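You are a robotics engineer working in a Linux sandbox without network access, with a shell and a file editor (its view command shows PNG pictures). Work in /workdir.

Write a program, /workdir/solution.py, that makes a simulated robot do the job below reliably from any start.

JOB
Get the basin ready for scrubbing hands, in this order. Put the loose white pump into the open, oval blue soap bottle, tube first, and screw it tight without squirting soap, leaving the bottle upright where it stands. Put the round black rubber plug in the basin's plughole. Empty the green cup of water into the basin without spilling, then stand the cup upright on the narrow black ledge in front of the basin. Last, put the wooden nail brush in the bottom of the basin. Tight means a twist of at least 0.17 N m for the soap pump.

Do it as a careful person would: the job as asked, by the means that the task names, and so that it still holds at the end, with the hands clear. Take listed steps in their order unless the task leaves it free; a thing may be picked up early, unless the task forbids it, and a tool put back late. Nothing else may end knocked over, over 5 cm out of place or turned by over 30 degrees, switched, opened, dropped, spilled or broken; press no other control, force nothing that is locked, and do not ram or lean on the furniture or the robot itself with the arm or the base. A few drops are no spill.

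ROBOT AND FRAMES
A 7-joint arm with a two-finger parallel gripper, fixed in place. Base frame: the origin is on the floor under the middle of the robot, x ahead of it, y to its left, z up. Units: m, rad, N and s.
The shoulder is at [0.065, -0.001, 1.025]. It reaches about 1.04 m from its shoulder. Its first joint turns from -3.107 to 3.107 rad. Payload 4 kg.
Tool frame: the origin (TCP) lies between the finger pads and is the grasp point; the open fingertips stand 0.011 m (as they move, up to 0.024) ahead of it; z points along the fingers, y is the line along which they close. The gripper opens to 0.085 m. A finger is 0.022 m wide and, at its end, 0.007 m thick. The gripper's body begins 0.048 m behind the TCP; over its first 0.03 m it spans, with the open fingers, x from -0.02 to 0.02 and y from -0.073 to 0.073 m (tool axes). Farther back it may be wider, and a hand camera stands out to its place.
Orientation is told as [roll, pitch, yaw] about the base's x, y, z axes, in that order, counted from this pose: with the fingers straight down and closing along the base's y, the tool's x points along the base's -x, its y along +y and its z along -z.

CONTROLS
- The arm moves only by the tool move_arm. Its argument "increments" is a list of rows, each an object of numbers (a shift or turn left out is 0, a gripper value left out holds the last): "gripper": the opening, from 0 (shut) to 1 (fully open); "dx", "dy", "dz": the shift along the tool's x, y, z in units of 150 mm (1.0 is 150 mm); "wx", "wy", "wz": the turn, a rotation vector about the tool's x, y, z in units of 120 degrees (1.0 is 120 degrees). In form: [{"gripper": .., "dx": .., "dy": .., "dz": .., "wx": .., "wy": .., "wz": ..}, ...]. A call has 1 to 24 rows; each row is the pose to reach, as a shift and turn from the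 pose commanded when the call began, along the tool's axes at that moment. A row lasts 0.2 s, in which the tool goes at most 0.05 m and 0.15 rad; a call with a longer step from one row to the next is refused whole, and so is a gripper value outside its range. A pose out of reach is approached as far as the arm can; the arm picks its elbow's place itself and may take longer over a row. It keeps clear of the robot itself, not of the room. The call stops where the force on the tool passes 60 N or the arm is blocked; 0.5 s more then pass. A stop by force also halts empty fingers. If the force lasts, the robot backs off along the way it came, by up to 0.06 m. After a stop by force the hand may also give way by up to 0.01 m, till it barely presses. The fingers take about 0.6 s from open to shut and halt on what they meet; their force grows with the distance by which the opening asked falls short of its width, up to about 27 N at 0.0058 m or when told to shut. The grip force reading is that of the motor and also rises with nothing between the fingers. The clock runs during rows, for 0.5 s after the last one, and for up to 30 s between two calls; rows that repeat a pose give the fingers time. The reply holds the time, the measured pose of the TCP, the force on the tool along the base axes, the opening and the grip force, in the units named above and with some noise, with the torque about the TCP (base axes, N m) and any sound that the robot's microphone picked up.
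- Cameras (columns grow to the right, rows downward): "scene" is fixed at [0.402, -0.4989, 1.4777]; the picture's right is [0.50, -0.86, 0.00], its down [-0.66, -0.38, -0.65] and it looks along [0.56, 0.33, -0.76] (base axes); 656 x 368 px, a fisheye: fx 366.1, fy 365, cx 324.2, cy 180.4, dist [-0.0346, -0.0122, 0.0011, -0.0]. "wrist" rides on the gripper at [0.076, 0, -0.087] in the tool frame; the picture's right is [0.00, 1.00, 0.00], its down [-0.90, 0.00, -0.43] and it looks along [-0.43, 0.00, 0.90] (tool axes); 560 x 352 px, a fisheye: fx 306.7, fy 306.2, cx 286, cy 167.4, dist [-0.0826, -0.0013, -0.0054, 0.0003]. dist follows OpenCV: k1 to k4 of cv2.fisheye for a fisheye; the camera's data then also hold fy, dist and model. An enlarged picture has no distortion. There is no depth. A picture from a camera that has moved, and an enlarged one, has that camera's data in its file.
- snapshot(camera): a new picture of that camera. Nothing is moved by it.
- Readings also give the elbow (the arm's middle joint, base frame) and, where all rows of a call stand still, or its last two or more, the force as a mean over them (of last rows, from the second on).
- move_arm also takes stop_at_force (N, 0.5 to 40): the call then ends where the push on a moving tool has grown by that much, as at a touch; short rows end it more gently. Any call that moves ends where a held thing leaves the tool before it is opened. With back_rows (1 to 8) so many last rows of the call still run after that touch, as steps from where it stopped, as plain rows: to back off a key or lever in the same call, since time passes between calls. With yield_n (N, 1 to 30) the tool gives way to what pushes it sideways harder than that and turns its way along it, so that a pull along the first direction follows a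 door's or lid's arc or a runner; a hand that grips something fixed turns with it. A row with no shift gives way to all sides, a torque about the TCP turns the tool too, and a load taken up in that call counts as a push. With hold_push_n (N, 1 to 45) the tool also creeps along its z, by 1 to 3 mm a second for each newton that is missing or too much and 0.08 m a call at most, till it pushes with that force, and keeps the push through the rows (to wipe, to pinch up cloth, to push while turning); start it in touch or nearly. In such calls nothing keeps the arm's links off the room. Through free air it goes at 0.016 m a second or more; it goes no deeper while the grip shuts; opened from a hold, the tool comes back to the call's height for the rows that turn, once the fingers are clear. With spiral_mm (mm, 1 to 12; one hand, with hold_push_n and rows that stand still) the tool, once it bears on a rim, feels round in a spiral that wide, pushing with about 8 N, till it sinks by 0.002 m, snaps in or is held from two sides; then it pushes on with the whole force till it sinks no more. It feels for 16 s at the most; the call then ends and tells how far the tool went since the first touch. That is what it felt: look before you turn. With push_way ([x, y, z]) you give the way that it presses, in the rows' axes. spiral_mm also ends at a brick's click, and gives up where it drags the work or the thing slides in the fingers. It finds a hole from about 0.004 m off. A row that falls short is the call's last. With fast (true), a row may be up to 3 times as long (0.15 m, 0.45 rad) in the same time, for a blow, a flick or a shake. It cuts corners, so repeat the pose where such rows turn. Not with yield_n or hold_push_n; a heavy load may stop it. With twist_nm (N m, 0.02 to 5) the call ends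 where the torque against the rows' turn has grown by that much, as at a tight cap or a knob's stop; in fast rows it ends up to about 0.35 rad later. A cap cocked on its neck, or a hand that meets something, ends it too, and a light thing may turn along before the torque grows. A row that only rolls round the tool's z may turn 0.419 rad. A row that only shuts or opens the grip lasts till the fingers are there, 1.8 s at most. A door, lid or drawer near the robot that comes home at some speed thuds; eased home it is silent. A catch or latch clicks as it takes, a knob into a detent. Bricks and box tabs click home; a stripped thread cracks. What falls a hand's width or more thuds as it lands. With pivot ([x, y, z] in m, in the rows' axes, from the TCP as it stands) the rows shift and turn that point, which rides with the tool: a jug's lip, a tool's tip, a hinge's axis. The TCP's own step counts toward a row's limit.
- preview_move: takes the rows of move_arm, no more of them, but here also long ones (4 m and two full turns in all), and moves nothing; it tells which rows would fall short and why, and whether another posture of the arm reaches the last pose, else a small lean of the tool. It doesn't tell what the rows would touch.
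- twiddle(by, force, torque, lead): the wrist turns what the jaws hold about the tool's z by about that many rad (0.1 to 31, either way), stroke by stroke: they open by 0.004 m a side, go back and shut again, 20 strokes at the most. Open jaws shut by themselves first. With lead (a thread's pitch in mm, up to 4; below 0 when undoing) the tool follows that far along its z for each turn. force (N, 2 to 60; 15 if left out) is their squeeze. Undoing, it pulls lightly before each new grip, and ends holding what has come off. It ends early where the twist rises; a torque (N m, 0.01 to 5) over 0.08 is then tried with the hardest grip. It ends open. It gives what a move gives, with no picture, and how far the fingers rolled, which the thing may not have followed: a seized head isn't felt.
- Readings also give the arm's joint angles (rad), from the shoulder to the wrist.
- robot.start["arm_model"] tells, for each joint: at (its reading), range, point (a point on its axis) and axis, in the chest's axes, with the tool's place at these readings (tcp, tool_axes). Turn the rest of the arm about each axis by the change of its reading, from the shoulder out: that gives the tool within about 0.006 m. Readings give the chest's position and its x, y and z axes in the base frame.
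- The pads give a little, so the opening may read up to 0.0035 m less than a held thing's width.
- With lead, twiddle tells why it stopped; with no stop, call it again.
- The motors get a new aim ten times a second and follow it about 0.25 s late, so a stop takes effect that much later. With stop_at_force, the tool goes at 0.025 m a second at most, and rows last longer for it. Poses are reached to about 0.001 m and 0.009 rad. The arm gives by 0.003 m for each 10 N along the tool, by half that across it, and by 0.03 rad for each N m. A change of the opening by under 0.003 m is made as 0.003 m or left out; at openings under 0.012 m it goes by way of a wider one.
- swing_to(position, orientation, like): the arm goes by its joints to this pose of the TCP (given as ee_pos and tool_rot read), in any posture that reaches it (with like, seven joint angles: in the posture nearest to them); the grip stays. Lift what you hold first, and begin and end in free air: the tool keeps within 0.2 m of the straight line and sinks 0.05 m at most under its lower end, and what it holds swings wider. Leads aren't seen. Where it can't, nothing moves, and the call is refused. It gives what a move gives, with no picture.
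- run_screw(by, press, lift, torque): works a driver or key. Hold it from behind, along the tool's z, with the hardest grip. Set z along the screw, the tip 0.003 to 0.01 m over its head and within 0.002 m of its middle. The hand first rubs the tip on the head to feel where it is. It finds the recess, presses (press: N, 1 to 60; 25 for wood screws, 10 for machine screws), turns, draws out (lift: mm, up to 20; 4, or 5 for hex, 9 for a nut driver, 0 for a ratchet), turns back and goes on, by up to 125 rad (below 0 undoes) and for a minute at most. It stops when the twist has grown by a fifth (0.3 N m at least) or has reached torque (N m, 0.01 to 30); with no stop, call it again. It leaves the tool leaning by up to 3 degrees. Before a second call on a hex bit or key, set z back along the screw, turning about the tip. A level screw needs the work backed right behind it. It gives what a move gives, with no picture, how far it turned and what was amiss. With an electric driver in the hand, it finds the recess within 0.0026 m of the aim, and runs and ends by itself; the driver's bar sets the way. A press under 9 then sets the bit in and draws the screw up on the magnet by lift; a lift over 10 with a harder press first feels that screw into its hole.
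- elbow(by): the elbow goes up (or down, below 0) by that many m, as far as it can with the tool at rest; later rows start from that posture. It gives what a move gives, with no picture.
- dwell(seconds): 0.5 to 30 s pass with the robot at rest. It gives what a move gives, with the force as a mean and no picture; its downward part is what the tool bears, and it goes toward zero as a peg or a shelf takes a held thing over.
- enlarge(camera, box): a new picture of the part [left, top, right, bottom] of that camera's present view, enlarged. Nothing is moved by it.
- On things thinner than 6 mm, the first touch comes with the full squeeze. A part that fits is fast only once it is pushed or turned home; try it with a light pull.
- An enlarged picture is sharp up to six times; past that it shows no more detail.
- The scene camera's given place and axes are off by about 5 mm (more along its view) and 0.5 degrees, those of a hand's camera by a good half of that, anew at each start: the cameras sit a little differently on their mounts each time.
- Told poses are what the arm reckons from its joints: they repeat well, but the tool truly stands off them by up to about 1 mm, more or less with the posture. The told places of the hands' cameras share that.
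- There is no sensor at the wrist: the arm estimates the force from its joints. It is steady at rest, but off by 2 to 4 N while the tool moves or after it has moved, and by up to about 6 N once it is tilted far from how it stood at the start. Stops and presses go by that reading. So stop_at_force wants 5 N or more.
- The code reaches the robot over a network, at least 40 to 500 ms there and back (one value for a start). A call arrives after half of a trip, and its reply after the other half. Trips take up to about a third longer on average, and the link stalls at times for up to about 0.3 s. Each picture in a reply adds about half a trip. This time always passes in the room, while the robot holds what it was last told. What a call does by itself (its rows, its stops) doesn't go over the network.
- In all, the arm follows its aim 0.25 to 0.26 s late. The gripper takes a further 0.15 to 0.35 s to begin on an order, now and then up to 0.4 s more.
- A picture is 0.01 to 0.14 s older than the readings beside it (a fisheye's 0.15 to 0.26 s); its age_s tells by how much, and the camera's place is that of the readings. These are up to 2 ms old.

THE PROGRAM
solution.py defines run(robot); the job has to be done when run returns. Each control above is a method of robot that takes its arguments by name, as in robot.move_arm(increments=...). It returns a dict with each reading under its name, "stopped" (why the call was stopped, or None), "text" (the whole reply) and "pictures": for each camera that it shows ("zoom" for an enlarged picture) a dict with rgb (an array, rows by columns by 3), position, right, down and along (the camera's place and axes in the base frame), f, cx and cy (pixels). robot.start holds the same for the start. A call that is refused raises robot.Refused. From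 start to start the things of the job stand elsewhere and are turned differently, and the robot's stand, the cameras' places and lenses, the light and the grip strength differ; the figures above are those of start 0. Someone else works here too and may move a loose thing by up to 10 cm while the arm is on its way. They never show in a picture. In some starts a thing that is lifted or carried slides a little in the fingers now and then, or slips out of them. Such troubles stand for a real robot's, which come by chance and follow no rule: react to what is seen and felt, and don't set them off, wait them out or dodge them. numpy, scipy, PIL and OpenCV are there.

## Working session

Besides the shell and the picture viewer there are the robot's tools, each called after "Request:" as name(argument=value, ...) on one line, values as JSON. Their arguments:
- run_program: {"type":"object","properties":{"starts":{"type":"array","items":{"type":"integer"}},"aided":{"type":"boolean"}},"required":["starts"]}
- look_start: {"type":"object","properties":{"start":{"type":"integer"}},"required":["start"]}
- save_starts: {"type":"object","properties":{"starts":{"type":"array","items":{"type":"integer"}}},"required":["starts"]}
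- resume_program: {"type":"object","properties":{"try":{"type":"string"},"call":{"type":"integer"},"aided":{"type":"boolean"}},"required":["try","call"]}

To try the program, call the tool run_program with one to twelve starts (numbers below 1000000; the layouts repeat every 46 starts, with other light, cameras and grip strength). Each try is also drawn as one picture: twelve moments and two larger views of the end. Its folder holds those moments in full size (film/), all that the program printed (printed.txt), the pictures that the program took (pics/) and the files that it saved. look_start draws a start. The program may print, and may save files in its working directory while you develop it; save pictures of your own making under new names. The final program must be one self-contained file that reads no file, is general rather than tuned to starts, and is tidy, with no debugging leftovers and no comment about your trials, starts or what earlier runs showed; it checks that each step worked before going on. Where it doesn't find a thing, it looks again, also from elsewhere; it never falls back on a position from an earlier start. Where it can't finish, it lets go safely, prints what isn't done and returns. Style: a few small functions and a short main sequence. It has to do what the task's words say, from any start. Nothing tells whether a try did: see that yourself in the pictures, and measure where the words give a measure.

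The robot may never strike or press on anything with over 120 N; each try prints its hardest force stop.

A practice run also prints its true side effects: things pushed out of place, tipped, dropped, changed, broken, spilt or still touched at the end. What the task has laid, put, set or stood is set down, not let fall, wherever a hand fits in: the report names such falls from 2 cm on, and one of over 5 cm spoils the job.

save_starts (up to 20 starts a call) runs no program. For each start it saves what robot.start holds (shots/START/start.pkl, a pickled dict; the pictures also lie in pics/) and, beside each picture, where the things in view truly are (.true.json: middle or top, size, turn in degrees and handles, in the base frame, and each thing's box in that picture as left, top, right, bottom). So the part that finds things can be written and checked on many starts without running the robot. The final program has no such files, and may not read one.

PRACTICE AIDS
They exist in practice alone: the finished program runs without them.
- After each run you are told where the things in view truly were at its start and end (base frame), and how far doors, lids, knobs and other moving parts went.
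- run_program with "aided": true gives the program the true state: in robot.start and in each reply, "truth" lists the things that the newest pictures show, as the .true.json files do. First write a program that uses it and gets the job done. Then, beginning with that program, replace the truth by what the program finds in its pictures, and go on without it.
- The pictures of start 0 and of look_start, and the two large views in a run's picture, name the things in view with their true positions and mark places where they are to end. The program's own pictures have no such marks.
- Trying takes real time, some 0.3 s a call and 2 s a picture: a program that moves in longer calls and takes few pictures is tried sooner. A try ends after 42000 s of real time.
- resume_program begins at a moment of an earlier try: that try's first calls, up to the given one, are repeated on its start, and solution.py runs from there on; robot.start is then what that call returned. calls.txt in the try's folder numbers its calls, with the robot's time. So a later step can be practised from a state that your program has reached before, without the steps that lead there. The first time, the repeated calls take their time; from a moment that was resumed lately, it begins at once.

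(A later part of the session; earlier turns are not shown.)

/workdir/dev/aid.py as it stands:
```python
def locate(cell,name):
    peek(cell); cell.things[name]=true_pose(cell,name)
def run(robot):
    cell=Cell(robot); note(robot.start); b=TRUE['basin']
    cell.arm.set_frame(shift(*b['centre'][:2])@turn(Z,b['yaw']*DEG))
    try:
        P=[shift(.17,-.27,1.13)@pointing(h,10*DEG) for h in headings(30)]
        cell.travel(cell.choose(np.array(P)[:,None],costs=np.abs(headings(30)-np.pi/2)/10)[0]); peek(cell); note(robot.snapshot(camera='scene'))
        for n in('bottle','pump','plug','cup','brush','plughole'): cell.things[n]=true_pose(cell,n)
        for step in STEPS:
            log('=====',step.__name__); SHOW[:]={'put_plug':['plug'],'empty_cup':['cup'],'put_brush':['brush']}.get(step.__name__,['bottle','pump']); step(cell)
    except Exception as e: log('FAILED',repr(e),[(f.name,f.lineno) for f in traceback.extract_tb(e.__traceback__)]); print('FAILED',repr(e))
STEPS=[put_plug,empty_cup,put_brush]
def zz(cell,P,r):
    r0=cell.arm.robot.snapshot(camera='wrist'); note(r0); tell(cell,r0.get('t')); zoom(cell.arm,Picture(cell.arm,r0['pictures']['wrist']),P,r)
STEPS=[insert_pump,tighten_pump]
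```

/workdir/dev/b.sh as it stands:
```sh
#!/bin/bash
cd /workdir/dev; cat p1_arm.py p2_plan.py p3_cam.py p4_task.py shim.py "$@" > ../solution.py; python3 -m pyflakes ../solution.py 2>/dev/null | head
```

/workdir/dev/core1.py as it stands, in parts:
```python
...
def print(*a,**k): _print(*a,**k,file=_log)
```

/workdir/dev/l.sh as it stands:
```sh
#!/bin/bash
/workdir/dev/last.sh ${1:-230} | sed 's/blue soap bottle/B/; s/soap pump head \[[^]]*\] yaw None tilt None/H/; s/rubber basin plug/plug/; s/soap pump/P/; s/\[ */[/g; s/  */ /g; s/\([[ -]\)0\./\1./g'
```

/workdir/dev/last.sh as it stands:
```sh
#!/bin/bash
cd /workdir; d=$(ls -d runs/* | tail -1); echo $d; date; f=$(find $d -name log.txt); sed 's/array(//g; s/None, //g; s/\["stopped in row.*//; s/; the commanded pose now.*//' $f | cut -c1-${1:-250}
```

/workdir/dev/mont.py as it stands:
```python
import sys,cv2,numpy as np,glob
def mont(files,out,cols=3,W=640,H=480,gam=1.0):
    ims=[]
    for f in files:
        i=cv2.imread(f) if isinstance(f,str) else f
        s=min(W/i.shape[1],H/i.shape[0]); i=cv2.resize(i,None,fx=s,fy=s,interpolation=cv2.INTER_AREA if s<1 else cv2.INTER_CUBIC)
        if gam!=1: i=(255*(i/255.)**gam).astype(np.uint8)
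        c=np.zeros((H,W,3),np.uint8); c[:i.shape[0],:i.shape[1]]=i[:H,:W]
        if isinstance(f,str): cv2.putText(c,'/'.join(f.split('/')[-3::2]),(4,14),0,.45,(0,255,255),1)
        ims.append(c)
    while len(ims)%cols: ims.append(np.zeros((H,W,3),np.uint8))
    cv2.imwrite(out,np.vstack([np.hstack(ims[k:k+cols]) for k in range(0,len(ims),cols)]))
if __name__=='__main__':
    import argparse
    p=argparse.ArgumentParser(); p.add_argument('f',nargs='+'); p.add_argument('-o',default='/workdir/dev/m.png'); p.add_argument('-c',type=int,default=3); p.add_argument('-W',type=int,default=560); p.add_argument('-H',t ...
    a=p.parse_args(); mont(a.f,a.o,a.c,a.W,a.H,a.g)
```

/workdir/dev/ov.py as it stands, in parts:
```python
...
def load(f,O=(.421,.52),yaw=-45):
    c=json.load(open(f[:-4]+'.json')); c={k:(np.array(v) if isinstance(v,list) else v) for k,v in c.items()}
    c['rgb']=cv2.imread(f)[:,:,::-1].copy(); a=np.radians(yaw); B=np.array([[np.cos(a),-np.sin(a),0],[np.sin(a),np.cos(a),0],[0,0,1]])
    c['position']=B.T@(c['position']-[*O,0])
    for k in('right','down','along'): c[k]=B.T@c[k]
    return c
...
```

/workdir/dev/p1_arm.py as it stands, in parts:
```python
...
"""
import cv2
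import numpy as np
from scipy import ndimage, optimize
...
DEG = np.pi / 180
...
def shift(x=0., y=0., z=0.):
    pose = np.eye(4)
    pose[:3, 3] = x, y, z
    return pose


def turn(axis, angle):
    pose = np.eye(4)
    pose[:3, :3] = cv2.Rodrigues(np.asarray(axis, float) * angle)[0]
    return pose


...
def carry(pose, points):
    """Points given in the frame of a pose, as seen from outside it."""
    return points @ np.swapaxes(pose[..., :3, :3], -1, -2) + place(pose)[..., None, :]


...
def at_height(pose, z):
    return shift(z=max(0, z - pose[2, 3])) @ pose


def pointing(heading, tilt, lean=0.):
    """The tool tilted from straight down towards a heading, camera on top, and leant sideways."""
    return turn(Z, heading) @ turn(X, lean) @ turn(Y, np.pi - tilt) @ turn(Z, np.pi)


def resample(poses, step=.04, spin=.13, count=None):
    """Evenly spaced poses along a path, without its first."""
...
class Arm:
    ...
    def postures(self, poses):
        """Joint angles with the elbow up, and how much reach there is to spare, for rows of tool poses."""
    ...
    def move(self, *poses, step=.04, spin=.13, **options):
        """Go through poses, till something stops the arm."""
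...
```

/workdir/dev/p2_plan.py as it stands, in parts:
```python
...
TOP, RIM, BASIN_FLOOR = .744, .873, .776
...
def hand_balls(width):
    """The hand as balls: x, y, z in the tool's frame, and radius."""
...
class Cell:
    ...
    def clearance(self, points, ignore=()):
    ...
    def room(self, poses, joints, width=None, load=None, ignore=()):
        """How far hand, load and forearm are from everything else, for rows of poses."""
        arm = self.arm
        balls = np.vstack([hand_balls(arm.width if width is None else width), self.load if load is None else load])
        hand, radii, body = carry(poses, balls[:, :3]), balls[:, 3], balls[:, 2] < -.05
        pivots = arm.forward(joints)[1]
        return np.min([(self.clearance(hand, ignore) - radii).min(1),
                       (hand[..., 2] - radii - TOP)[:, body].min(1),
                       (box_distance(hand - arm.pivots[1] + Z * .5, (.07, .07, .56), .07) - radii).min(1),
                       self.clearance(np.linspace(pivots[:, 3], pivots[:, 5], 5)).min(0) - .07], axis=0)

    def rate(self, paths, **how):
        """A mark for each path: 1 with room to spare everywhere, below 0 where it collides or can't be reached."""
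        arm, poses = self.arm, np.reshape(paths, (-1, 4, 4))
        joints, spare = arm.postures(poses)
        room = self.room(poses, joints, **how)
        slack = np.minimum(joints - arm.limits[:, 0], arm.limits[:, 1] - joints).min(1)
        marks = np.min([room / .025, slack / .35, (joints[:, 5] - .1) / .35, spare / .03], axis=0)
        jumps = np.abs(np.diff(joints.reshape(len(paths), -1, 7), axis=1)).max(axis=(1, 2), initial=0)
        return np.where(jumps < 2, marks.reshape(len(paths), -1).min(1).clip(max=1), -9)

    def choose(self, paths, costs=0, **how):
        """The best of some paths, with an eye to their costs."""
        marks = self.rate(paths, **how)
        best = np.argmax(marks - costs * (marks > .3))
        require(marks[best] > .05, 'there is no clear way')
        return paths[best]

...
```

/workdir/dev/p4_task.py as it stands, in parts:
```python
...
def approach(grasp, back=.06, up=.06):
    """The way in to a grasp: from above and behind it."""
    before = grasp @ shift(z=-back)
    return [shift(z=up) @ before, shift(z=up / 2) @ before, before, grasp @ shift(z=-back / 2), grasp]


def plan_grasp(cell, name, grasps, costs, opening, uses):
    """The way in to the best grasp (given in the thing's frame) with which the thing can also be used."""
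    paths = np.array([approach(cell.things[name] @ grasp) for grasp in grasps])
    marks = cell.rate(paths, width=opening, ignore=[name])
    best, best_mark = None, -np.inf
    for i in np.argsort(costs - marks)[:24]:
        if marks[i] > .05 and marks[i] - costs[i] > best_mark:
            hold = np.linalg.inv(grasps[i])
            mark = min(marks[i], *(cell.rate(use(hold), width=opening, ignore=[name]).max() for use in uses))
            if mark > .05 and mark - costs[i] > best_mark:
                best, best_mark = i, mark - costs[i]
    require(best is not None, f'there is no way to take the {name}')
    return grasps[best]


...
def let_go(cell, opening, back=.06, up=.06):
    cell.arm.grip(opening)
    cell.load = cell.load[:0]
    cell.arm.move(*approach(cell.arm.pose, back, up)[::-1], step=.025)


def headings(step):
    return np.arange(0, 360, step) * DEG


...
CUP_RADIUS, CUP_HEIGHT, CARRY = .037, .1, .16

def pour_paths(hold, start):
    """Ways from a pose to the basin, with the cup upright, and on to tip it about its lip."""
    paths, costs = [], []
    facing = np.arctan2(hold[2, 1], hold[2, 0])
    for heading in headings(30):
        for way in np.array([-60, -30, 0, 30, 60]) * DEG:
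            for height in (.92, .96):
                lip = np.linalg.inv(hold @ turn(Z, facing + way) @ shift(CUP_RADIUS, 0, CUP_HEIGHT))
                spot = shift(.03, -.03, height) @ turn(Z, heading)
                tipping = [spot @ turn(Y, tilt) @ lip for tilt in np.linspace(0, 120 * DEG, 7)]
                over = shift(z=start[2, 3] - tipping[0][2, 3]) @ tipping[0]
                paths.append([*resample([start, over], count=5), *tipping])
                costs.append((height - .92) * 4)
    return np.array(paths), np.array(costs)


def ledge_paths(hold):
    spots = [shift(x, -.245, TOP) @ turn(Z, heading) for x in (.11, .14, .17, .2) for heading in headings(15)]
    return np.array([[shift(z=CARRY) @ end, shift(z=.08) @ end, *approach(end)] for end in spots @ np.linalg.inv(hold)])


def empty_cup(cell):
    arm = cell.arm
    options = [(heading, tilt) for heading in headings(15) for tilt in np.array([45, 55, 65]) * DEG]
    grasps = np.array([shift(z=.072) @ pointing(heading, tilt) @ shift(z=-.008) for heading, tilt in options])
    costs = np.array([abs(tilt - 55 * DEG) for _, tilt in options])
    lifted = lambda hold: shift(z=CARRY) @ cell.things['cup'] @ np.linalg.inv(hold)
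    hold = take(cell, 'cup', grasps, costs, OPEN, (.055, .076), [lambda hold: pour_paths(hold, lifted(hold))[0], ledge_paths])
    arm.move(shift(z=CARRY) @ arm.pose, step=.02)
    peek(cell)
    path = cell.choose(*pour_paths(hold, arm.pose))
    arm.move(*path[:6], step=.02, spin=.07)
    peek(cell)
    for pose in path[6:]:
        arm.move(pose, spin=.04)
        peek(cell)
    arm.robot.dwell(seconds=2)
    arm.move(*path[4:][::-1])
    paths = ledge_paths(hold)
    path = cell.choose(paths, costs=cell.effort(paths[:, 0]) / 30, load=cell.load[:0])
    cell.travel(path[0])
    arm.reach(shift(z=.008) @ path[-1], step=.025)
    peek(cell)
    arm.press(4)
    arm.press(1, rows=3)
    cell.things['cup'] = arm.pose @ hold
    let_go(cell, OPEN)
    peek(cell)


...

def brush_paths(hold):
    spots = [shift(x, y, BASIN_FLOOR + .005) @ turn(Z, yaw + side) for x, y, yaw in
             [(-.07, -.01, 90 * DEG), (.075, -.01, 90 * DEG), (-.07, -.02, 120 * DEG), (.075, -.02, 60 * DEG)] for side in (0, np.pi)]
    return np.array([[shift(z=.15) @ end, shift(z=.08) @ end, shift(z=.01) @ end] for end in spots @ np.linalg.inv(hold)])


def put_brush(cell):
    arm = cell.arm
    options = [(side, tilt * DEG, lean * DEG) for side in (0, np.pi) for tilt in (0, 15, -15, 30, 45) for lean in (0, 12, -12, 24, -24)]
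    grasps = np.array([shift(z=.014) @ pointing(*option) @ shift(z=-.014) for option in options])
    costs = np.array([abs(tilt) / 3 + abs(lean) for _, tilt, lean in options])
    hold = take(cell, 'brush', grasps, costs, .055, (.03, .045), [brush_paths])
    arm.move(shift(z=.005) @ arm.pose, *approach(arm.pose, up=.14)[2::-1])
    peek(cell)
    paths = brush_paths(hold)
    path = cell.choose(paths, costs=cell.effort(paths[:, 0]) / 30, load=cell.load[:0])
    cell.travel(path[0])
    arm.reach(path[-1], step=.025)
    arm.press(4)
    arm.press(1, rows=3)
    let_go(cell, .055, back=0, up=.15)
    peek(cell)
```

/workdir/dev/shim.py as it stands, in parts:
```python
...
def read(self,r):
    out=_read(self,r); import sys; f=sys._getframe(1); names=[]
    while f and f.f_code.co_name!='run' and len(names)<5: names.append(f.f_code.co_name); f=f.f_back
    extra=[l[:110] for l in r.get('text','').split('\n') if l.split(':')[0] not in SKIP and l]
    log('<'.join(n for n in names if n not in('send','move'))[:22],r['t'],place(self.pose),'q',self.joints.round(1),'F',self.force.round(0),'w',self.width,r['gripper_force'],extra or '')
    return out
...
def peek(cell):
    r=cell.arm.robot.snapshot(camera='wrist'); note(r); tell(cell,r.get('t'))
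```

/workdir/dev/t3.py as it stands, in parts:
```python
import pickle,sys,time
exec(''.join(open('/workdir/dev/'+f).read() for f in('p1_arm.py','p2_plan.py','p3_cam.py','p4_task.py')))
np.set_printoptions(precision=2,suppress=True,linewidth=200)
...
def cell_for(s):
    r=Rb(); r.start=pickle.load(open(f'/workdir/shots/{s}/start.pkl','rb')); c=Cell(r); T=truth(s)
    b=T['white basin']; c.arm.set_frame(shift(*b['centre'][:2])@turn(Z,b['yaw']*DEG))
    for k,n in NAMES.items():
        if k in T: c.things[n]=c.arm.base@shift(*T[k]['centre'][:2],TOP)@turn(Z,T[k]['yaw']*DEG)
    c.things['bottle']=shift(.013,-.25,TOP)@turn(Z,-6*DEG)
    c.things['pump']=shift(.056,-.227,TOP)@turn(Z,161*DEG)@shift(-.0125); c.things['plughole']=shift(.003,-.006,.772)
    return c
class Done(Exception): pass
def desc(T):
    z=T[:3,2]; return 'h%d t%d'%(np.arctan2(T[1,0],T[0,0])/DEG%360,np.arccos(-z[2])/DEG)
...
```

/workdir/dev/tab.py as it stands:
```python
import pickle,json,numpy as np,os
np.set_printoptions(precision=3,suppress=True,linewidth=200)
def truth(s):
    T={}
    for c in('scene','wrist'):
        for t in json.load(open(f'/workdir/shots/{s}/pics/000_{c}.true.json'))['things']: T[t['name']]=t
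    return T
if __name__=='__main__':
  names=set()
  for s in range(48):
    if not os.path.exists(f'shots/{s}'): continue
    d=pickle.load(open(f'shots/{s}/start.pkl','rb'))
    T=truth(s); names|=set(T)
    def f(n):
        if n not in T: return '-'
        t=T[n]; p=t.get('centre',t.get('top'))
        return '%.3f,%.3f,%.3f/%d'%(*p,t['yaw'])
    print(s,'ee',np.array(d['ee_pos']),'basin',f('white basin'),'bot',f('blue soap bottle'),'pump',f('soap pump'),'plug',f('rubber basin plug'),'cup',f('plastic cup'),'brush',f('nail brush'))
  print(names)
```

```bash
cd /workdir/dev && cat >> t3.py <<'E'
def why(c,path,**how):
    a=c.arm; P=np.array(path); q,sp=a.postures(P); room=c.room(P,q,**how); sl=np.minimum(q-a.limits[:,0],a.limits[:,1]-q)
    B=hand_balls(how.get('width',.085)); H=carry(P,B[:,:3]); d=c.clearance(H,how.get('ignore',()))-B[:,3]; k=np.unravel_index(d.argmin(),d.shape)
    return 'room %.3f@%d (hand %.3f ball %s at %s) slack %.2f j%d j6 %.2f spare %.3f'%(room.min(),room.argmin(),d.min(),(B[k[1],:3]*1000).astype(int),H[k],sl.min(),sl.min(0).argmin()+1,q[:,5].min(),sp.min())
E
python3 - <<'E'
import sys; sys.argv=['x']; __name__='x'
exec(open('/workdir/dev/t3.py').read())
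def take(cell,name,grasps,costs,opening,widths,uses):
    how=dict(width=opening,ignore=[name])
    try: g=plan_grasp(cell,name,grasps,costs,opening,uses)
    except Trouble: g=grasps[np.argmax(cell.rate([approach(cell.things[name]@g) for g in grasps],**how))]
    hold=np.linalg.inv(g); print(' grasp',desc(cell.things[name]@g),why(cell,approach(cell.things[name]@g),**how))
    P=uses[0](hold); k=cell.rate(P,**how).argmax(); print('   use',k,why(cell,P[k],**how)); raise Done()
for s,step in[(0,empty_cup),(3,empty_cup),(44,empty_cup),(22,empty_cup),(2,put_brush),(14,put_brush),(31,put_brush),(1,put_brush),(0,put_brush),(45,put_brush)]:
    c=cell_for(s); [c.things.pop(n) for n in('pump','plug')]; print(s)
    try: step(c)
    except Done: pass
E
```

```text
0
 grasp h301 t45 room 0.098@4 (hand 0.125 ball [   0    0 -230] at [ 0.293 -0.243  0.984]) slack 0.41 j6 j6 1.37 spare 0.132
   use 0 room 0.005@4 (hand 0.027 ball [  55   25 -154] at [ 0.165 -0.108  0.903]) slack 0.51 j6 j6 0.27 spare 0.168
3
 grasp h307 t45 room 0.098@4 (hand 0.100 ball [  8 -46   8] at [ 0.481 -0.237  0.822]) slack 0.13 j6 j6 1.63 spare 0.019
   use 0 room 0.007@4 (hand 0.027 ball [  55   25 -154] at [ 0.165 -0.108  0.903]) slack 0.42 j6 j6 0.27 spare 0.085
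44
 grasp h88 t54 room 0.069@4 (hand 0.069 ball [ 8 46  8] at [ 0.527 -0.314  0.823]) slack 0.24 j7 j6 0.84 spare 0.329
   use 69 room 0.007@10 (hand 0.035 ball [   0    0 -310] at [-0.151 -0.256  1.098]) slack 0.56 j4 j6 0.24 spare 0.138
22
 grasp h84 t54 room 0.027@4 (hand 0.027 ball [  6  57 -55] at [ 0.544 -0.255  0.857]) slack 0.40 j7 j6 0.78 spare 0.279
   use 76 room 0.014@11 (hand 0.045 ball [ 8 46  8] at [0.057 0.035 0.983]) slack 0.17 j6 j6 0.45 spare 0.008
2
 grasp h232 t12 room -0.001@4 (hand -0.001 ball [ -40    0 -103] at [-0.142 -0.191  0.872]) slack 0.71 j4 j6 0.42 spare 0.257
   use 7 room 0.050@2 (hand 0.050 ball [  80   -8 -102] at [ 0.063 -0.105  0.917]) slack 0.17 j7 j6 1.05 spare 0.062
14
 grasp h175 t49 room 0.017@4 (hand 0.017 ball [ -6  48 -55] at [-0.166 -0.189  0.818]) slack 0.00 j5 j6 0.75 spare 0.419
   use 3 room 0.009@2 (hand 0.009 ball [   0    0 -150] at [ 0.028 -0.126  0.911]) slack 0.55 j4 j6 0.53 spare 0.303
31
 grasp h91 t46 room 0.001@4 (hand 0.001 ball [  6 -48 -55] at [-0.26  -0.245  0.82 ]) slack -0.05 j7 j6 0.51 spare 0.363
   use 4 room 0.027@2 (hand 0.027 ball [ -40    0 -103] at [-0.005 -0.11   0.858]) slack 0.79 j4 j6 0.46 spare 0.234
1
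 grasp h176 t15 room 0.006@3 (hand 0.006 ball [ -6  55 -78] at [-0.091 -0.194  0.874]) slack 0.55 j4 j6 0.42 spare 0.300
   use 1 room 0.030@0 (hand 0.030 ball [  80    8 -102] at [-0.062  0.037  1.078]) slack 1.02 j6 j6 0.69 spare 0.123
0
 grasp h241 t24 room 0.013@4 (hand 0.013 ball [ -40    0 -103] at [-0.166 -0.2    0.865]) slack 0.08 j7 j6 0.37 spare 0.250
   use 6 room 0.036@2 (hand 0.036 ball [  80   -8 -102] at [ 0.082 -0.117  0.908]) slack 0.02 j7 j6 1.03 spare 0.052
45
 grasp h162 t28 room 0.006@4 (hand 0.006 ball [  6  41 -30] at [-0.098 -0.186  0.815]) slack 0.29 j4 j6 0.14 spare 0.380
   use 3 room 0.015@0 (hand 0.015 ball [  80   -8 -102] at [0.014 0.037 1.063]) slack 0.93 j6 j6 0.85 spare 0.110
```

```bash
cd /workdir/dev && python3 - <<'E'
s=open('p4_task.py').read()
i=s.index("def pour_paths"); j=s.index("def ledge_paths")
s=s[:i]+'''def pour_paths(cell, hold, start):
    """Ways from a pose to the basin, with the cup upright, and on to tip it about its lip."""
    facing, shares = np.arctan2(-hold[2, 1], -hold[2, 0]) + np.pi, np.linspace(0, 1, 9)
    lips = np.linalg.inv([hold @ turn(Z, facing + way * DEG) @ shift(CUP_RADIUS, 0, CUP_HEIGHT) for way in range(-90, 91, 30)])
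    tips = np.array([[shift(*spot) @ turn(Z, heading + share * veer * DEG) @ turn(Y, share * 112 * DEG) for share in shares]
                     for spot in ((.03, -.03, .92), (.05, -.055, .95)) for heading in headings(30) for veer in (-50, 0, 50)])
    tippings = (tips[:, None] @ lips[:, None]).reshape(-1, len(shares), 4, 4)
    tippings = tippings[np.argsort(tippings[:, 0, 2, 3] - cell.rate(tippings[:, ::2], width=.07, load=cell.load[:0]))[:40]]
    return np.array([[*resample([start, at_height(tipping[0], start[2, 3])], count=8), *tipping] for tipping in tippings])


'''+s[j:]
s=s.replace("lambda hold: pour_paths(hold, lifted(hold))[0]","lambda hold: pour_paths(cell, hold, lifted(hold))")
s=s.replace("""    path = cell.choose(*pour_paths(hold, arm.pose))
    arm.move(*path[:6], step=.02, spin=.07)
    peek(cell)
    for pose in path[6:]:
        arm.move(pose, spin=.04)
        peek(cell)
    arm.robot.dwell(seconds=2)
    arm.move(*path[4:][::-1])
""","""    paths = pour_paths(cell, hold, arm.pose)
    path = cell.choose(paths, costs=paths[:, 8, 2, 3] * 2, load=cell.load[:0])
    arm.move(*path[:9], step=.02, spin=.07)
    peek(cell)
    arm.move(*path[9:11], spin=.08)
    arm.move(*path[11:], spin=.03)
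    arm.robot.dwell(seconds=2)
    peek(cell)
    arm.move(*path[7:][::-1])
""")
s=s.replace("np.array([45, 55, 65]) * DEG","np.array([45, 55, 65, 75]) * DEG").replace("abs(tilt - 55 * DEG) for","abs(tilt - 55 * DEG) / 2 for")
i=s.index("def brush_paths"); j=s.index("    arm.move(shift(z=.005)")
s=s[:i]+'''def brush_paths(hold):
    spots = [shift(.07 * np.cos(round_), .06 * np.sin(round_) - .006, BASIN_FLOOR + .005) @ turn(Z, round_ + side) @ turn(X, lean)
             for round_ in np.array([20, 0, -25, -50, 160, 180, 205, 230]) * DEG
             for side in (90 * DEG, -90 * DEG) for lean in (0, .2, -.2)]
    return np.array([[shift(z=.15) @ end, shift(z=.08) @ end, shift(z=.01) @ end] for end in spots @ np.linalg.inv(hold)])


def put_brush(cell):
    arm = cell.arm
    options = list(product((0, 180), (0, 15, -15), (0, 15, -15, 30, -30, 45, 60), (0, 12, -12, 24, -24, 34, -34), (0, .02, -.02)))
    grasps = np.array([shift(along, 0, .021 + abs(lean) / 5000) @ pointing((side + skew) * DEG, tilt * DEG, lean * DEG) @ shift(z=-.013)
                       for side, skew, tilt, lean, along in options])
    costs = np.abs(options) @ [0, .01, .003, .01, 3]
    hold = take(cell, 'brush', grasps, costs, .052, (.03, .047), [brush_paths])
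'''+s[j:]
s=s.replace("let_go(cell, .055,","let_go(cell, .052,")
s=s.replace("mark = min(marks[i], *(cell.rate(use(hold), width=opening, ignore=[name]).max() for use in uses))","mark = min(marks[i], *(cell.rate(use(hold), width=opening, ignore=[name]).max() + .1 for use in uses))")
open('p4_task.py','w').write(s)
s=open('p2_plan.py').read()
s=s.replace(".min(0) - .07]",".min(0) - .055]").replace("(joints[:, 5] - .1) / .35","(joints[:, 5] - .05) / .5")
open('p2_plan.py','w').write(s)
s=open('p1_arm.py').read()
s=s.replace('import cv2\n','from itertools import product\n\nimport cv2\n')
open('p1_arm.py','w').write(s)
E
sed -i 's/raise Done(.%s %s.%(desc(cell.things\[name\]@g),np.array(m)))/raise Done("%s %s"%(desc(cell.things[name]@g),(np.array(m)*10).astype(int)))/' t3.py
python3 t3.py | sed 's/\[ */[/g; s/  */ /g; s/\([[ -]\)0\./\1./g' | cut -d'|' -f3,4 | nl -v0 -w2 -s' '| paste - - - | cut -c1-230
```

```text
 0  h331 t55 [10 10 10] | h43 t44 [6 10] 0s	 1  h335 t54 [10 10 9] | h341 t34 [9 10] 0s	 2  h135 t45 [9 9 10] | h232 t34 [6 7] 0s
 3  h112 t54 [10 10 10] | h161 t0 [10 10] 1s	 4  h147 t55 [10 9 10] | h245 t0 [10 10] 0s	 5  h349 t55 [10 10 10] | h195 t0 [7 10] 0s
 6  h140 t55 [10 10 10] | h59 t29 [10 10] 1s	 7  h298 t55 [10 10 8] | h125 t32 [5 10] 0s	 8  h323 t54 [9 9 10] | h184 t28 [10 10] 0s
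 9  h353 t55 [10 10 10] | h265 t44 [8 10] 1s	10  h319 t54 [10 10 10] | h351 t36 [6 10] 0s	11  h307 t55 [10 10 9] | h302 t28 [10 10] 0s
12  h313 t45 [9 10 10] | h140 t46 [9 10] 1s	13  h356 t54 [10 10 9] | h357 t36 [6 10] 0s	14  h334 t54 [10 10 9] | h350 t44 [6 10] 0s
15  h294 t45 [4 10 10] | h244 t0 [9 10] 0s	16  h315 t54 [10 10 10] | h335 t36 [8 10] 1s	17  h144 t54 [10 9 9] | h339 t34 [7 10] 0s
18  h335 t54 [10 10 10] | h286 t28 [6 10] 0s	19  h119 t54 [10 9 10] | h194 t0 [10 10] 1s	20  h151 t55 [9 9 10] | h258 t34 [8 10] 0s
21  h314 t55 [10 10 10] | h340 t36 [8 10] 1s	22  h9 t54 [10 10 10] | h303 t28 [10 10] 1s	23  h328 t45 [7 10 10] | h10 t19 [6 10] 1s
24  h8 t55 [10 10 10] | h211 t15 [9 10] 0s	25  h341 t54 [10 10 10] | h85 t32 [4 9] 1s	26  h155 t45 [6 10 10] | h280 t32 [8 10] 0s
27  h311 t55 [10 10 10] | h180 t28 [9 10] 1s	28  h120 t54 [10 10 9] | h347 t34 [9 10] 0s	29  h354 t54 [10 10 10] | h267 t36 [8 8] 0s
30  h123 t54 [10 10 10] | h153 t0 [6 10] 0s	31  h148 t45 [6 10 10] | h276 t28 [4 10] 0s	32  h322 t55 [10 10 10] | h9 t14 [10 10] 1s
33  h151 t45 [10 10 10] | h232 t19 [9 10] 0s	34  h336 t54 [10 10 10] | h228 t28 [6 10] 0s	35  h348 t54 [10 10 10] | h242 t32 [6 10] 0s
36  h146 t45 [8 10 10] | h162 t0 [9 10] 0s	37  h351 t54 [10 10 8] | h293 t36 [9 10] 1s	38  h145 t54 [10 10 10] | h265 t32 [10 10] 0s
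39  h136 t54 [10 10 10] | h326 t14 [6 10] 0s	40  h155 t45 [10 10 10] | h344 t34 [7 10] 0s	41  h316 t55 [10 10 10] | h343 t36 [8 10] 0s
42  h342 t54 [10 10 10] | h309 t28 [9 10] 1s	43  h288 t45 [10 10 10] | h244 t19 [9 10] 0s	44  h358 t54 [10 10 10] | h19 t28 [4 6] 0s
45  h310 t55 [10 10 10] | h156 t34 [6 8] 0s		
```

```bash
cd /workdir/dev && ./b.sh aid.py
```

```text
(no output)
```

Request:
run_program(starts=[8], aided=true)

```text
start 8: the program ran to its end; ended at 243 s after 128 calls; force stops 0; side effects: none; picture: runs/025_start8/film.png
truly, at the start (base frame, m): blue soap bottle middle [0.254, 0.405, 0.805], turned -51.0 degrees; rubber basin plug middle [0.382, 0.256, 0.763], turned 143.0 degrees; plughole top [0.419, 0.585, 0.772], turned -45.0 degrees; plastic cup middle [0.436, 0.115, 0.794], turned -37.0 degrees; white basin middle [0.421, 0.591, 0.808], turned -45.0 degrees; nail brush middle [0.17, 0.499, 0.761], turned -34.0 degrees; basin top [0.421, 0.591, 0.78], turned -45.0 degrees; soap pump head middle [0.328, 0.314, 0.755], slid to -0.0 (shut 0.0, open 0.011); soap pump middle [0.299, 0.391, 0.758], turned 26.0 degrees
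truly, at the end (base frame, m): blue soap bottle middle [0.253, 0.401, 0.805], turned -51.0 degrees; rubber basin plug middle [0.382, 0.256, 0.763], turned 143.0 degrees; plughole top [0.419, 0.585, 0.772], turned -45.0 degrees; plastic cup middle [0.436, 0.115, 0.794], turned -37.0 degrees; white basin middle [0.421, 0.591, 0.808], turned -45.0 degrees; nail brush middle [0.17, 0.499, 0.761], turned -34.0 degrees; basin top [0.421, 0.591, 0.78], turned -45.0 degrees; soap pump head middle [0.252, 0.41, 0.895], slid to -0.0 (shut 0.0, open 0.011); soap pump middle [0.253, 0.401, 0.813], turned -171.0 degrees; tap knob middle [0.497, 0.661, 1.034], turned to 0.0 degrees (shut 0.0, open 90.0)
truly, parts that move: soap pump head slides from 0 (shut) to 11 (open) mm: -0 at the start, -0 to 0.2 on the way, -0 at the end; tap knob turns from 0 (shut) to 90 (open) degrees: 0 at the start, 0 to 0 on the way, 0 at the end
```

```bash
cd /workdir && dev/l.sh 180 | tail -n +7 | grep -v '^grip<close\|^close_in\|^reach<\|^swing\|^grip<\|^let_go' | uniq
```

```text
===== insert_pump
 T bottle [.0134 -.2496 .805 ] -51.0/0 | pump [.0552 -.2277 .758 ] 26.0/90 
 T bottle [.0134 -.2496 .805 ] -51.0/0 | pump [.0544 -.2284 .758 ] 27.0/90 
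insert_pump 40.3 [.1089 -.2461 .7991] q [.1 .8 -.5 2.1 -.9 .5 2.4] F [1. -2. -3.] w .0276 20.8 
insert_pump 42.6 [.1088 -.2475 .9997] q [.1 .3 -.4 1.9 -.7 1. 1.9] F [1. -. -2.] w .0276 20.8 
 T bottle [.0134 -.2496 .805 ] -51.0/0 | pump [.0134 -.2496 .951 ] 10.0/1 
 T bottle [.0134 -.2496 .805 ] -51.0/0 | pump [.0134 -.2496 .838 ] 10.0/0 
press<insert_pump 78.5 [.0037 -.2596 .8748] q [1.5 .7 -.3 1.9 1.1 1.3 .5] F [5. -3. 8.] w .0276 20.7 ['the tool went since the first touch: [-.002, -.0012, -.00
 T bottle [.0134 -.2524 .805 ] -42.0/1 | pump [.0134 -.2524 .817 ] 8.0/1 
===== tighten_pump
 T bottle [.0141 -.2531 .805 ] -42.0/0 | pump [.0141 -.2531 .817 ] 8.0/0 
press<grip_head<tighte 97.0 [.0144 -.253 .8968] q [1.1 .5 -. 1.7 . .9 .6] F [1. -3. 10.] w .0256 .5 
press<grip_head<tighte 99.7 [.0133 -.2519 .8936] q [1.1 .5 -. 1.7 . .9 .6] F [1. -8. 31.] w .0401 12.6 
roll<tighten_pump 103.7 [.0139 -.2514 .8969] q [1.3 .5 .2 1.7 -.1 .9 -.3] F [. -7. 35.] w .0213 17.2 
 T bottle [.0134 -.2524 .805 ] -42.0/1 | pump [.0141 -.2517 .817 ] -52.0/1 
roll<tighten_pump 106.8 [.0133 -.2524 .896 ] q [1.5 .5 .5 1.8 -.3 .9 -1.2] F [-. -7. 34.] w .0213 17.2 
 T bottle [.0134 -.2524 .805 ] -43.0/0 | pump [.0134 -.2524 .816 ] -112.0/0 
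roll<tighten_pump 110.4 [.0132 -.252 .8955] q [1.6 .6 .8 1.8 -.5 1. -2.1] F [-2. -8. 35.] w .0213 20.6 
 T bottle [.0127 -.2517 .805 ] -43.0/0 | pump [.0127 -.2517 .815 ] -172.0/0 
press<tighten_pump 113.1 [.0148 -.2529 .8959] q [1.6 .6 .8 1.8 -.4 1. -2.1] F [-2. -. .] w .0213 20.1 
roll<tighten_pump 114.2 [.0144 -.2528 .8959] q [1.6 .6 .8 1.8 -.5 1. -2.2] F [-1. -1. .] w .0213 20.3 
 T bottle [.0141 -.2531 .805 ] -50.0/0 | pump [.0141 -.2531 .815 ] -180.0/0 
press<grip_head<tighte 139.4 [.0144 -.2526 .8956] q [1.1 .5 -. 1.7 . .9 .4] F [2. -3. 10.] w .0253 .8 
press<grip_head<tighte 142.4 [.0141 -.2521 .8928] q [1.1 .5 -. 1.8 . .9 .4] F [1. -8. 31.] w .0376 12.7 
roll<tighten_pump 146.7 [.0142 -.2519 .8951] q [1.3 .5 .2 1.8 -.1 .9 -.5] F [2. -7. 34.] w .0213 19.3 
 T bottle [.0141 -.2517 .805 ] -50.0/0 | pump [.0141 -.2517 .815 ] 120.0/0 
roll<tighten_pump 149.8 [.0141 -.2521 .8946] q [1.5 .5 .5 1.8 -.3 .9 -1.4] F [2. -9. 32.] w .0213 18.6 
 T bottle [.0141 -.2517 .805 ] -51.0/0 | pump [.0141 -.2517 .814 ] 60.0/0 
roll<tighten_pump 153.0 [.0141 -.252 .8941] q [1.6 .6 .8 1.8 -.5 1. -2.3] F [. -8. 34.] w .0213 18.6 
 T bottle [.0141 -.2517 .805 ] -51.0/0 | pump [.0141 -.2517 .814 ] 1.0/0 
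press<tighten_pump 155.7 [.0148 -.2534 .8942] q [1.6 .6 .8 1.8 -.5 1. -2.3] F [1. -1. .] w .0213 18.7 
roll<tighten_pump 156.8 [.0147 -.2533 .8942] q [1.6 .6 .8 1.8 -.5 1. -2.3] F [1. -1. .] w .0213 18.5 
 T bottle [.0148 -.2539 .805 ] -51.0/0 | pump [.0148 -.2539 .814 ] .0/0 
press<grip_head<tighte 181.8 [.0151 -.2533 .8938] q [1.1 .5 -. 1.7 . .9 .4] F [2. -4. 10.] w .0256 1.0 
press<grip_head<tighte 184.7 [.0145 -.2522 .8918] q [1.1 .5 -. 1.8 . .9 .4] F [2. -8. 34.] w .0352 11.0 
roll<tighten_pump 188.8 [.0151 -.2522 .8935] q [1.3 .5 .2 1.8 -.1 .9 -.5] F [3. -8. 35.] w .0213 19.4 
 T bottle [.0148 -.2524 .805 ] -51.0/0 | pump [.0148 -.2524 .813 ] -60.0/0 
roll<tighten_pump 191.9 [.0142 -.2519 .8932] q [1.5 .5 .5 1.8 -.3 .9 -1.4] F [1. -7. 34.] w .0213 19.2 
 T bottle [.0141 -.2517 .805 ] -54.0/0 | pump [.0141 -.2517 .813 ] -120.0/0 
roll<tighten_pump 195.0 [.0146 -.25 .8927] q [1.6 .6 .8 1.8 -.5 1. -2.2] F [2. -5. 33.] w .0213 19.8 
 T bottle [.0148 -.2496 .805 ] -60.0/0 | pump [.0148 -.2496 .813 ] -178.0/0 
press<tighten_pump 197.7 [.0151 -.2534 .8929] q [1.6 .6 .8 1.8 -.5 1. -2.2] F [. -. .] w .0213 18.9 
roll<tighten_pump 199.0 [.0147 -.2534 .8928] q [1.6 .6 .7 1.8 -.4 1. -2.1] F [. -. .] w .0213 19.1 
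 T bottle [.0141 -.2531 .805 ] -52.0/0 | pump [.0141 -.2531 .813 ] -170.0/0 
press<grip_head<tighte 227.2 [.0135 -.2526 .8925] q [1.1 .5 -. 1.7 . .9 .6] F [1. -3. 10.] w .0256 .1 
press<grip_head<tighte 229.8 [.0132 -.2517 .8921] q [1.1 .5 -.1 1.8 . .9 .6] F [4. -9. 32.] w .0256 .0 
roll<tighten_pump 234.4 [.0131 -.2481 .8928] q [1.3 .5 .2 1.8 -.1 .9 -.3] F [2. -3. 32.] w .0213 17.8 
 T bottle [.0127 -.2489 .805 ] -108.0/0 | pump [.0127 -.2489 .812 ] 132.0/0 
press<tighten_pump 237.2 [.0136 -.2512 .893 ] q [1.3 .5 .2 1.8 -.1 .9 -.3] F [-. -1. 3.] w .0213 17.3 
roll<tighten_pump 239.7 [.0136 -.2519 .8931] q [1.1 .5 -.1 1.7 . .9 .5] F [-1. -1. 4.] w .0213 18.2 
 T bottle [.0156 -.2531 .805 ] -51.0/0 | pump [.0156 -.2531 .813 ] -171.0/0 
```

```bash
cd /workdir && ls runs/025_start8/pics/*.png | sed 's/.*\///; s/.png//' | head -30| tr '\n' ' '; Z=($(ls runs/025_start8/pics/*zoom*.png)); python3 dev/mont.py ${Z[@]} -c 3 -g .75 -W 480 -H 480
```

```text
000_scene 000_wrist 002_wrist 003_scene 005_wrist 006_zoom 012_wrist 013_zoom 017_wrist 019_wrist 022_wrist 025_wrist 027_zoom 033_wrist 034_zoom 040_wrist 041_zoom 049_wrist 050_zoom 053_wrist 067_wrist 070_wrist 072_wrist 078_wrist 079_wrist 095_wrist 097_wrist 099_wrist 105_wrist 106_wrist 
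```

View /workdir/dev/m.png

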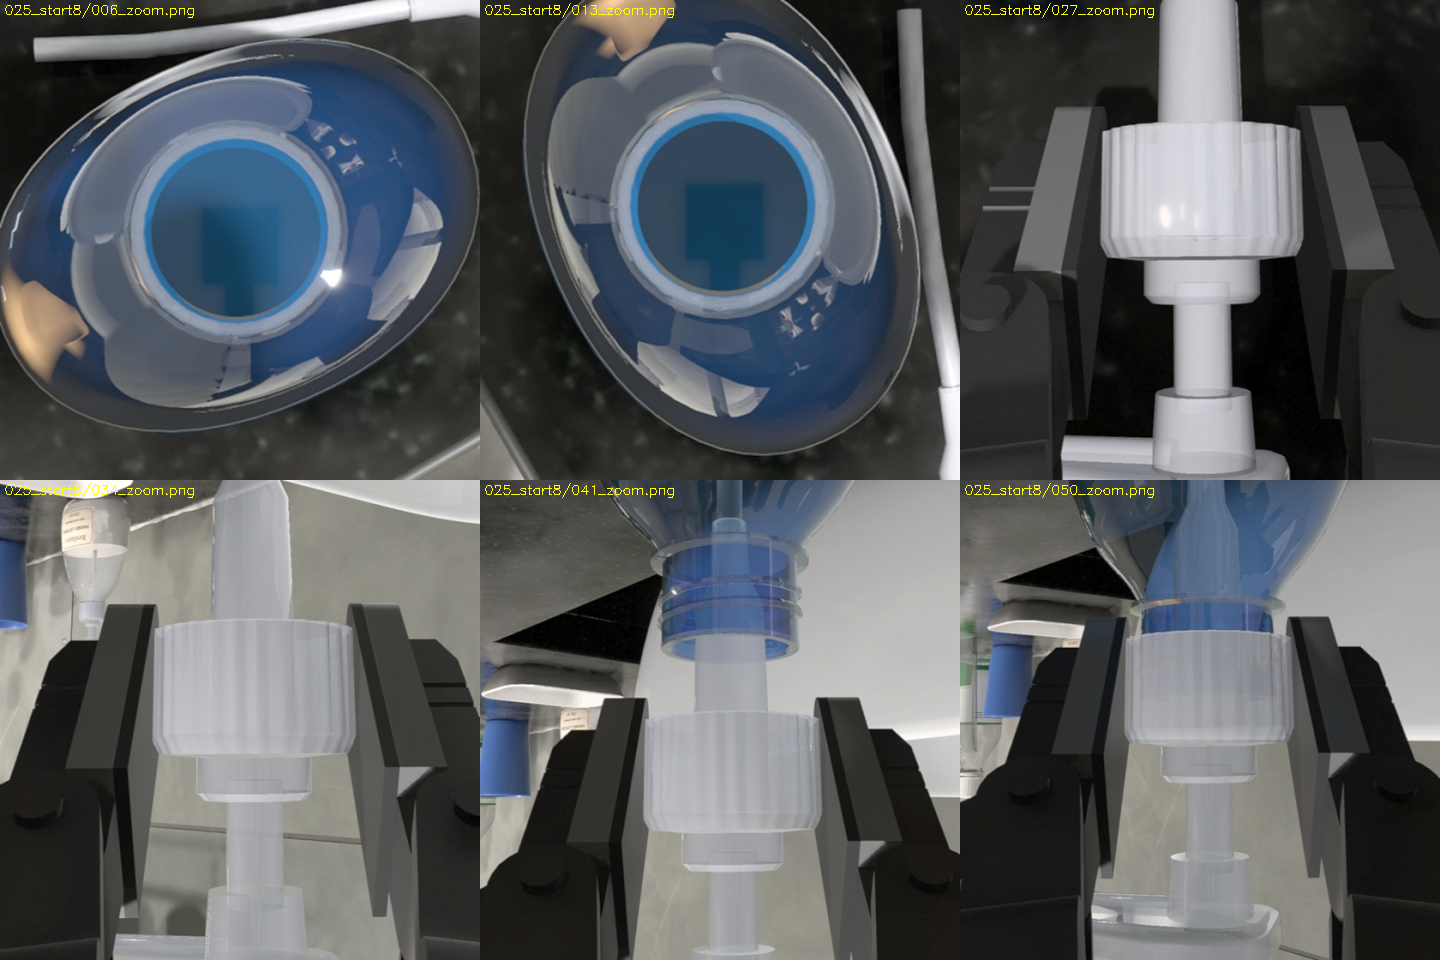

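```bash
cd /workdir/runs/025_start8/pics && python3 /workdir/dev/mont.py 002_wrist.png 017_wrist.png 033_wrist.png 053_wrist.png 067_wrist.png 070_wrist.png 072_wrist.png 078_wrist.png 005_wrist.png -c 3 -g .75 -W 560 -H 352
```

```text
(no output)
```

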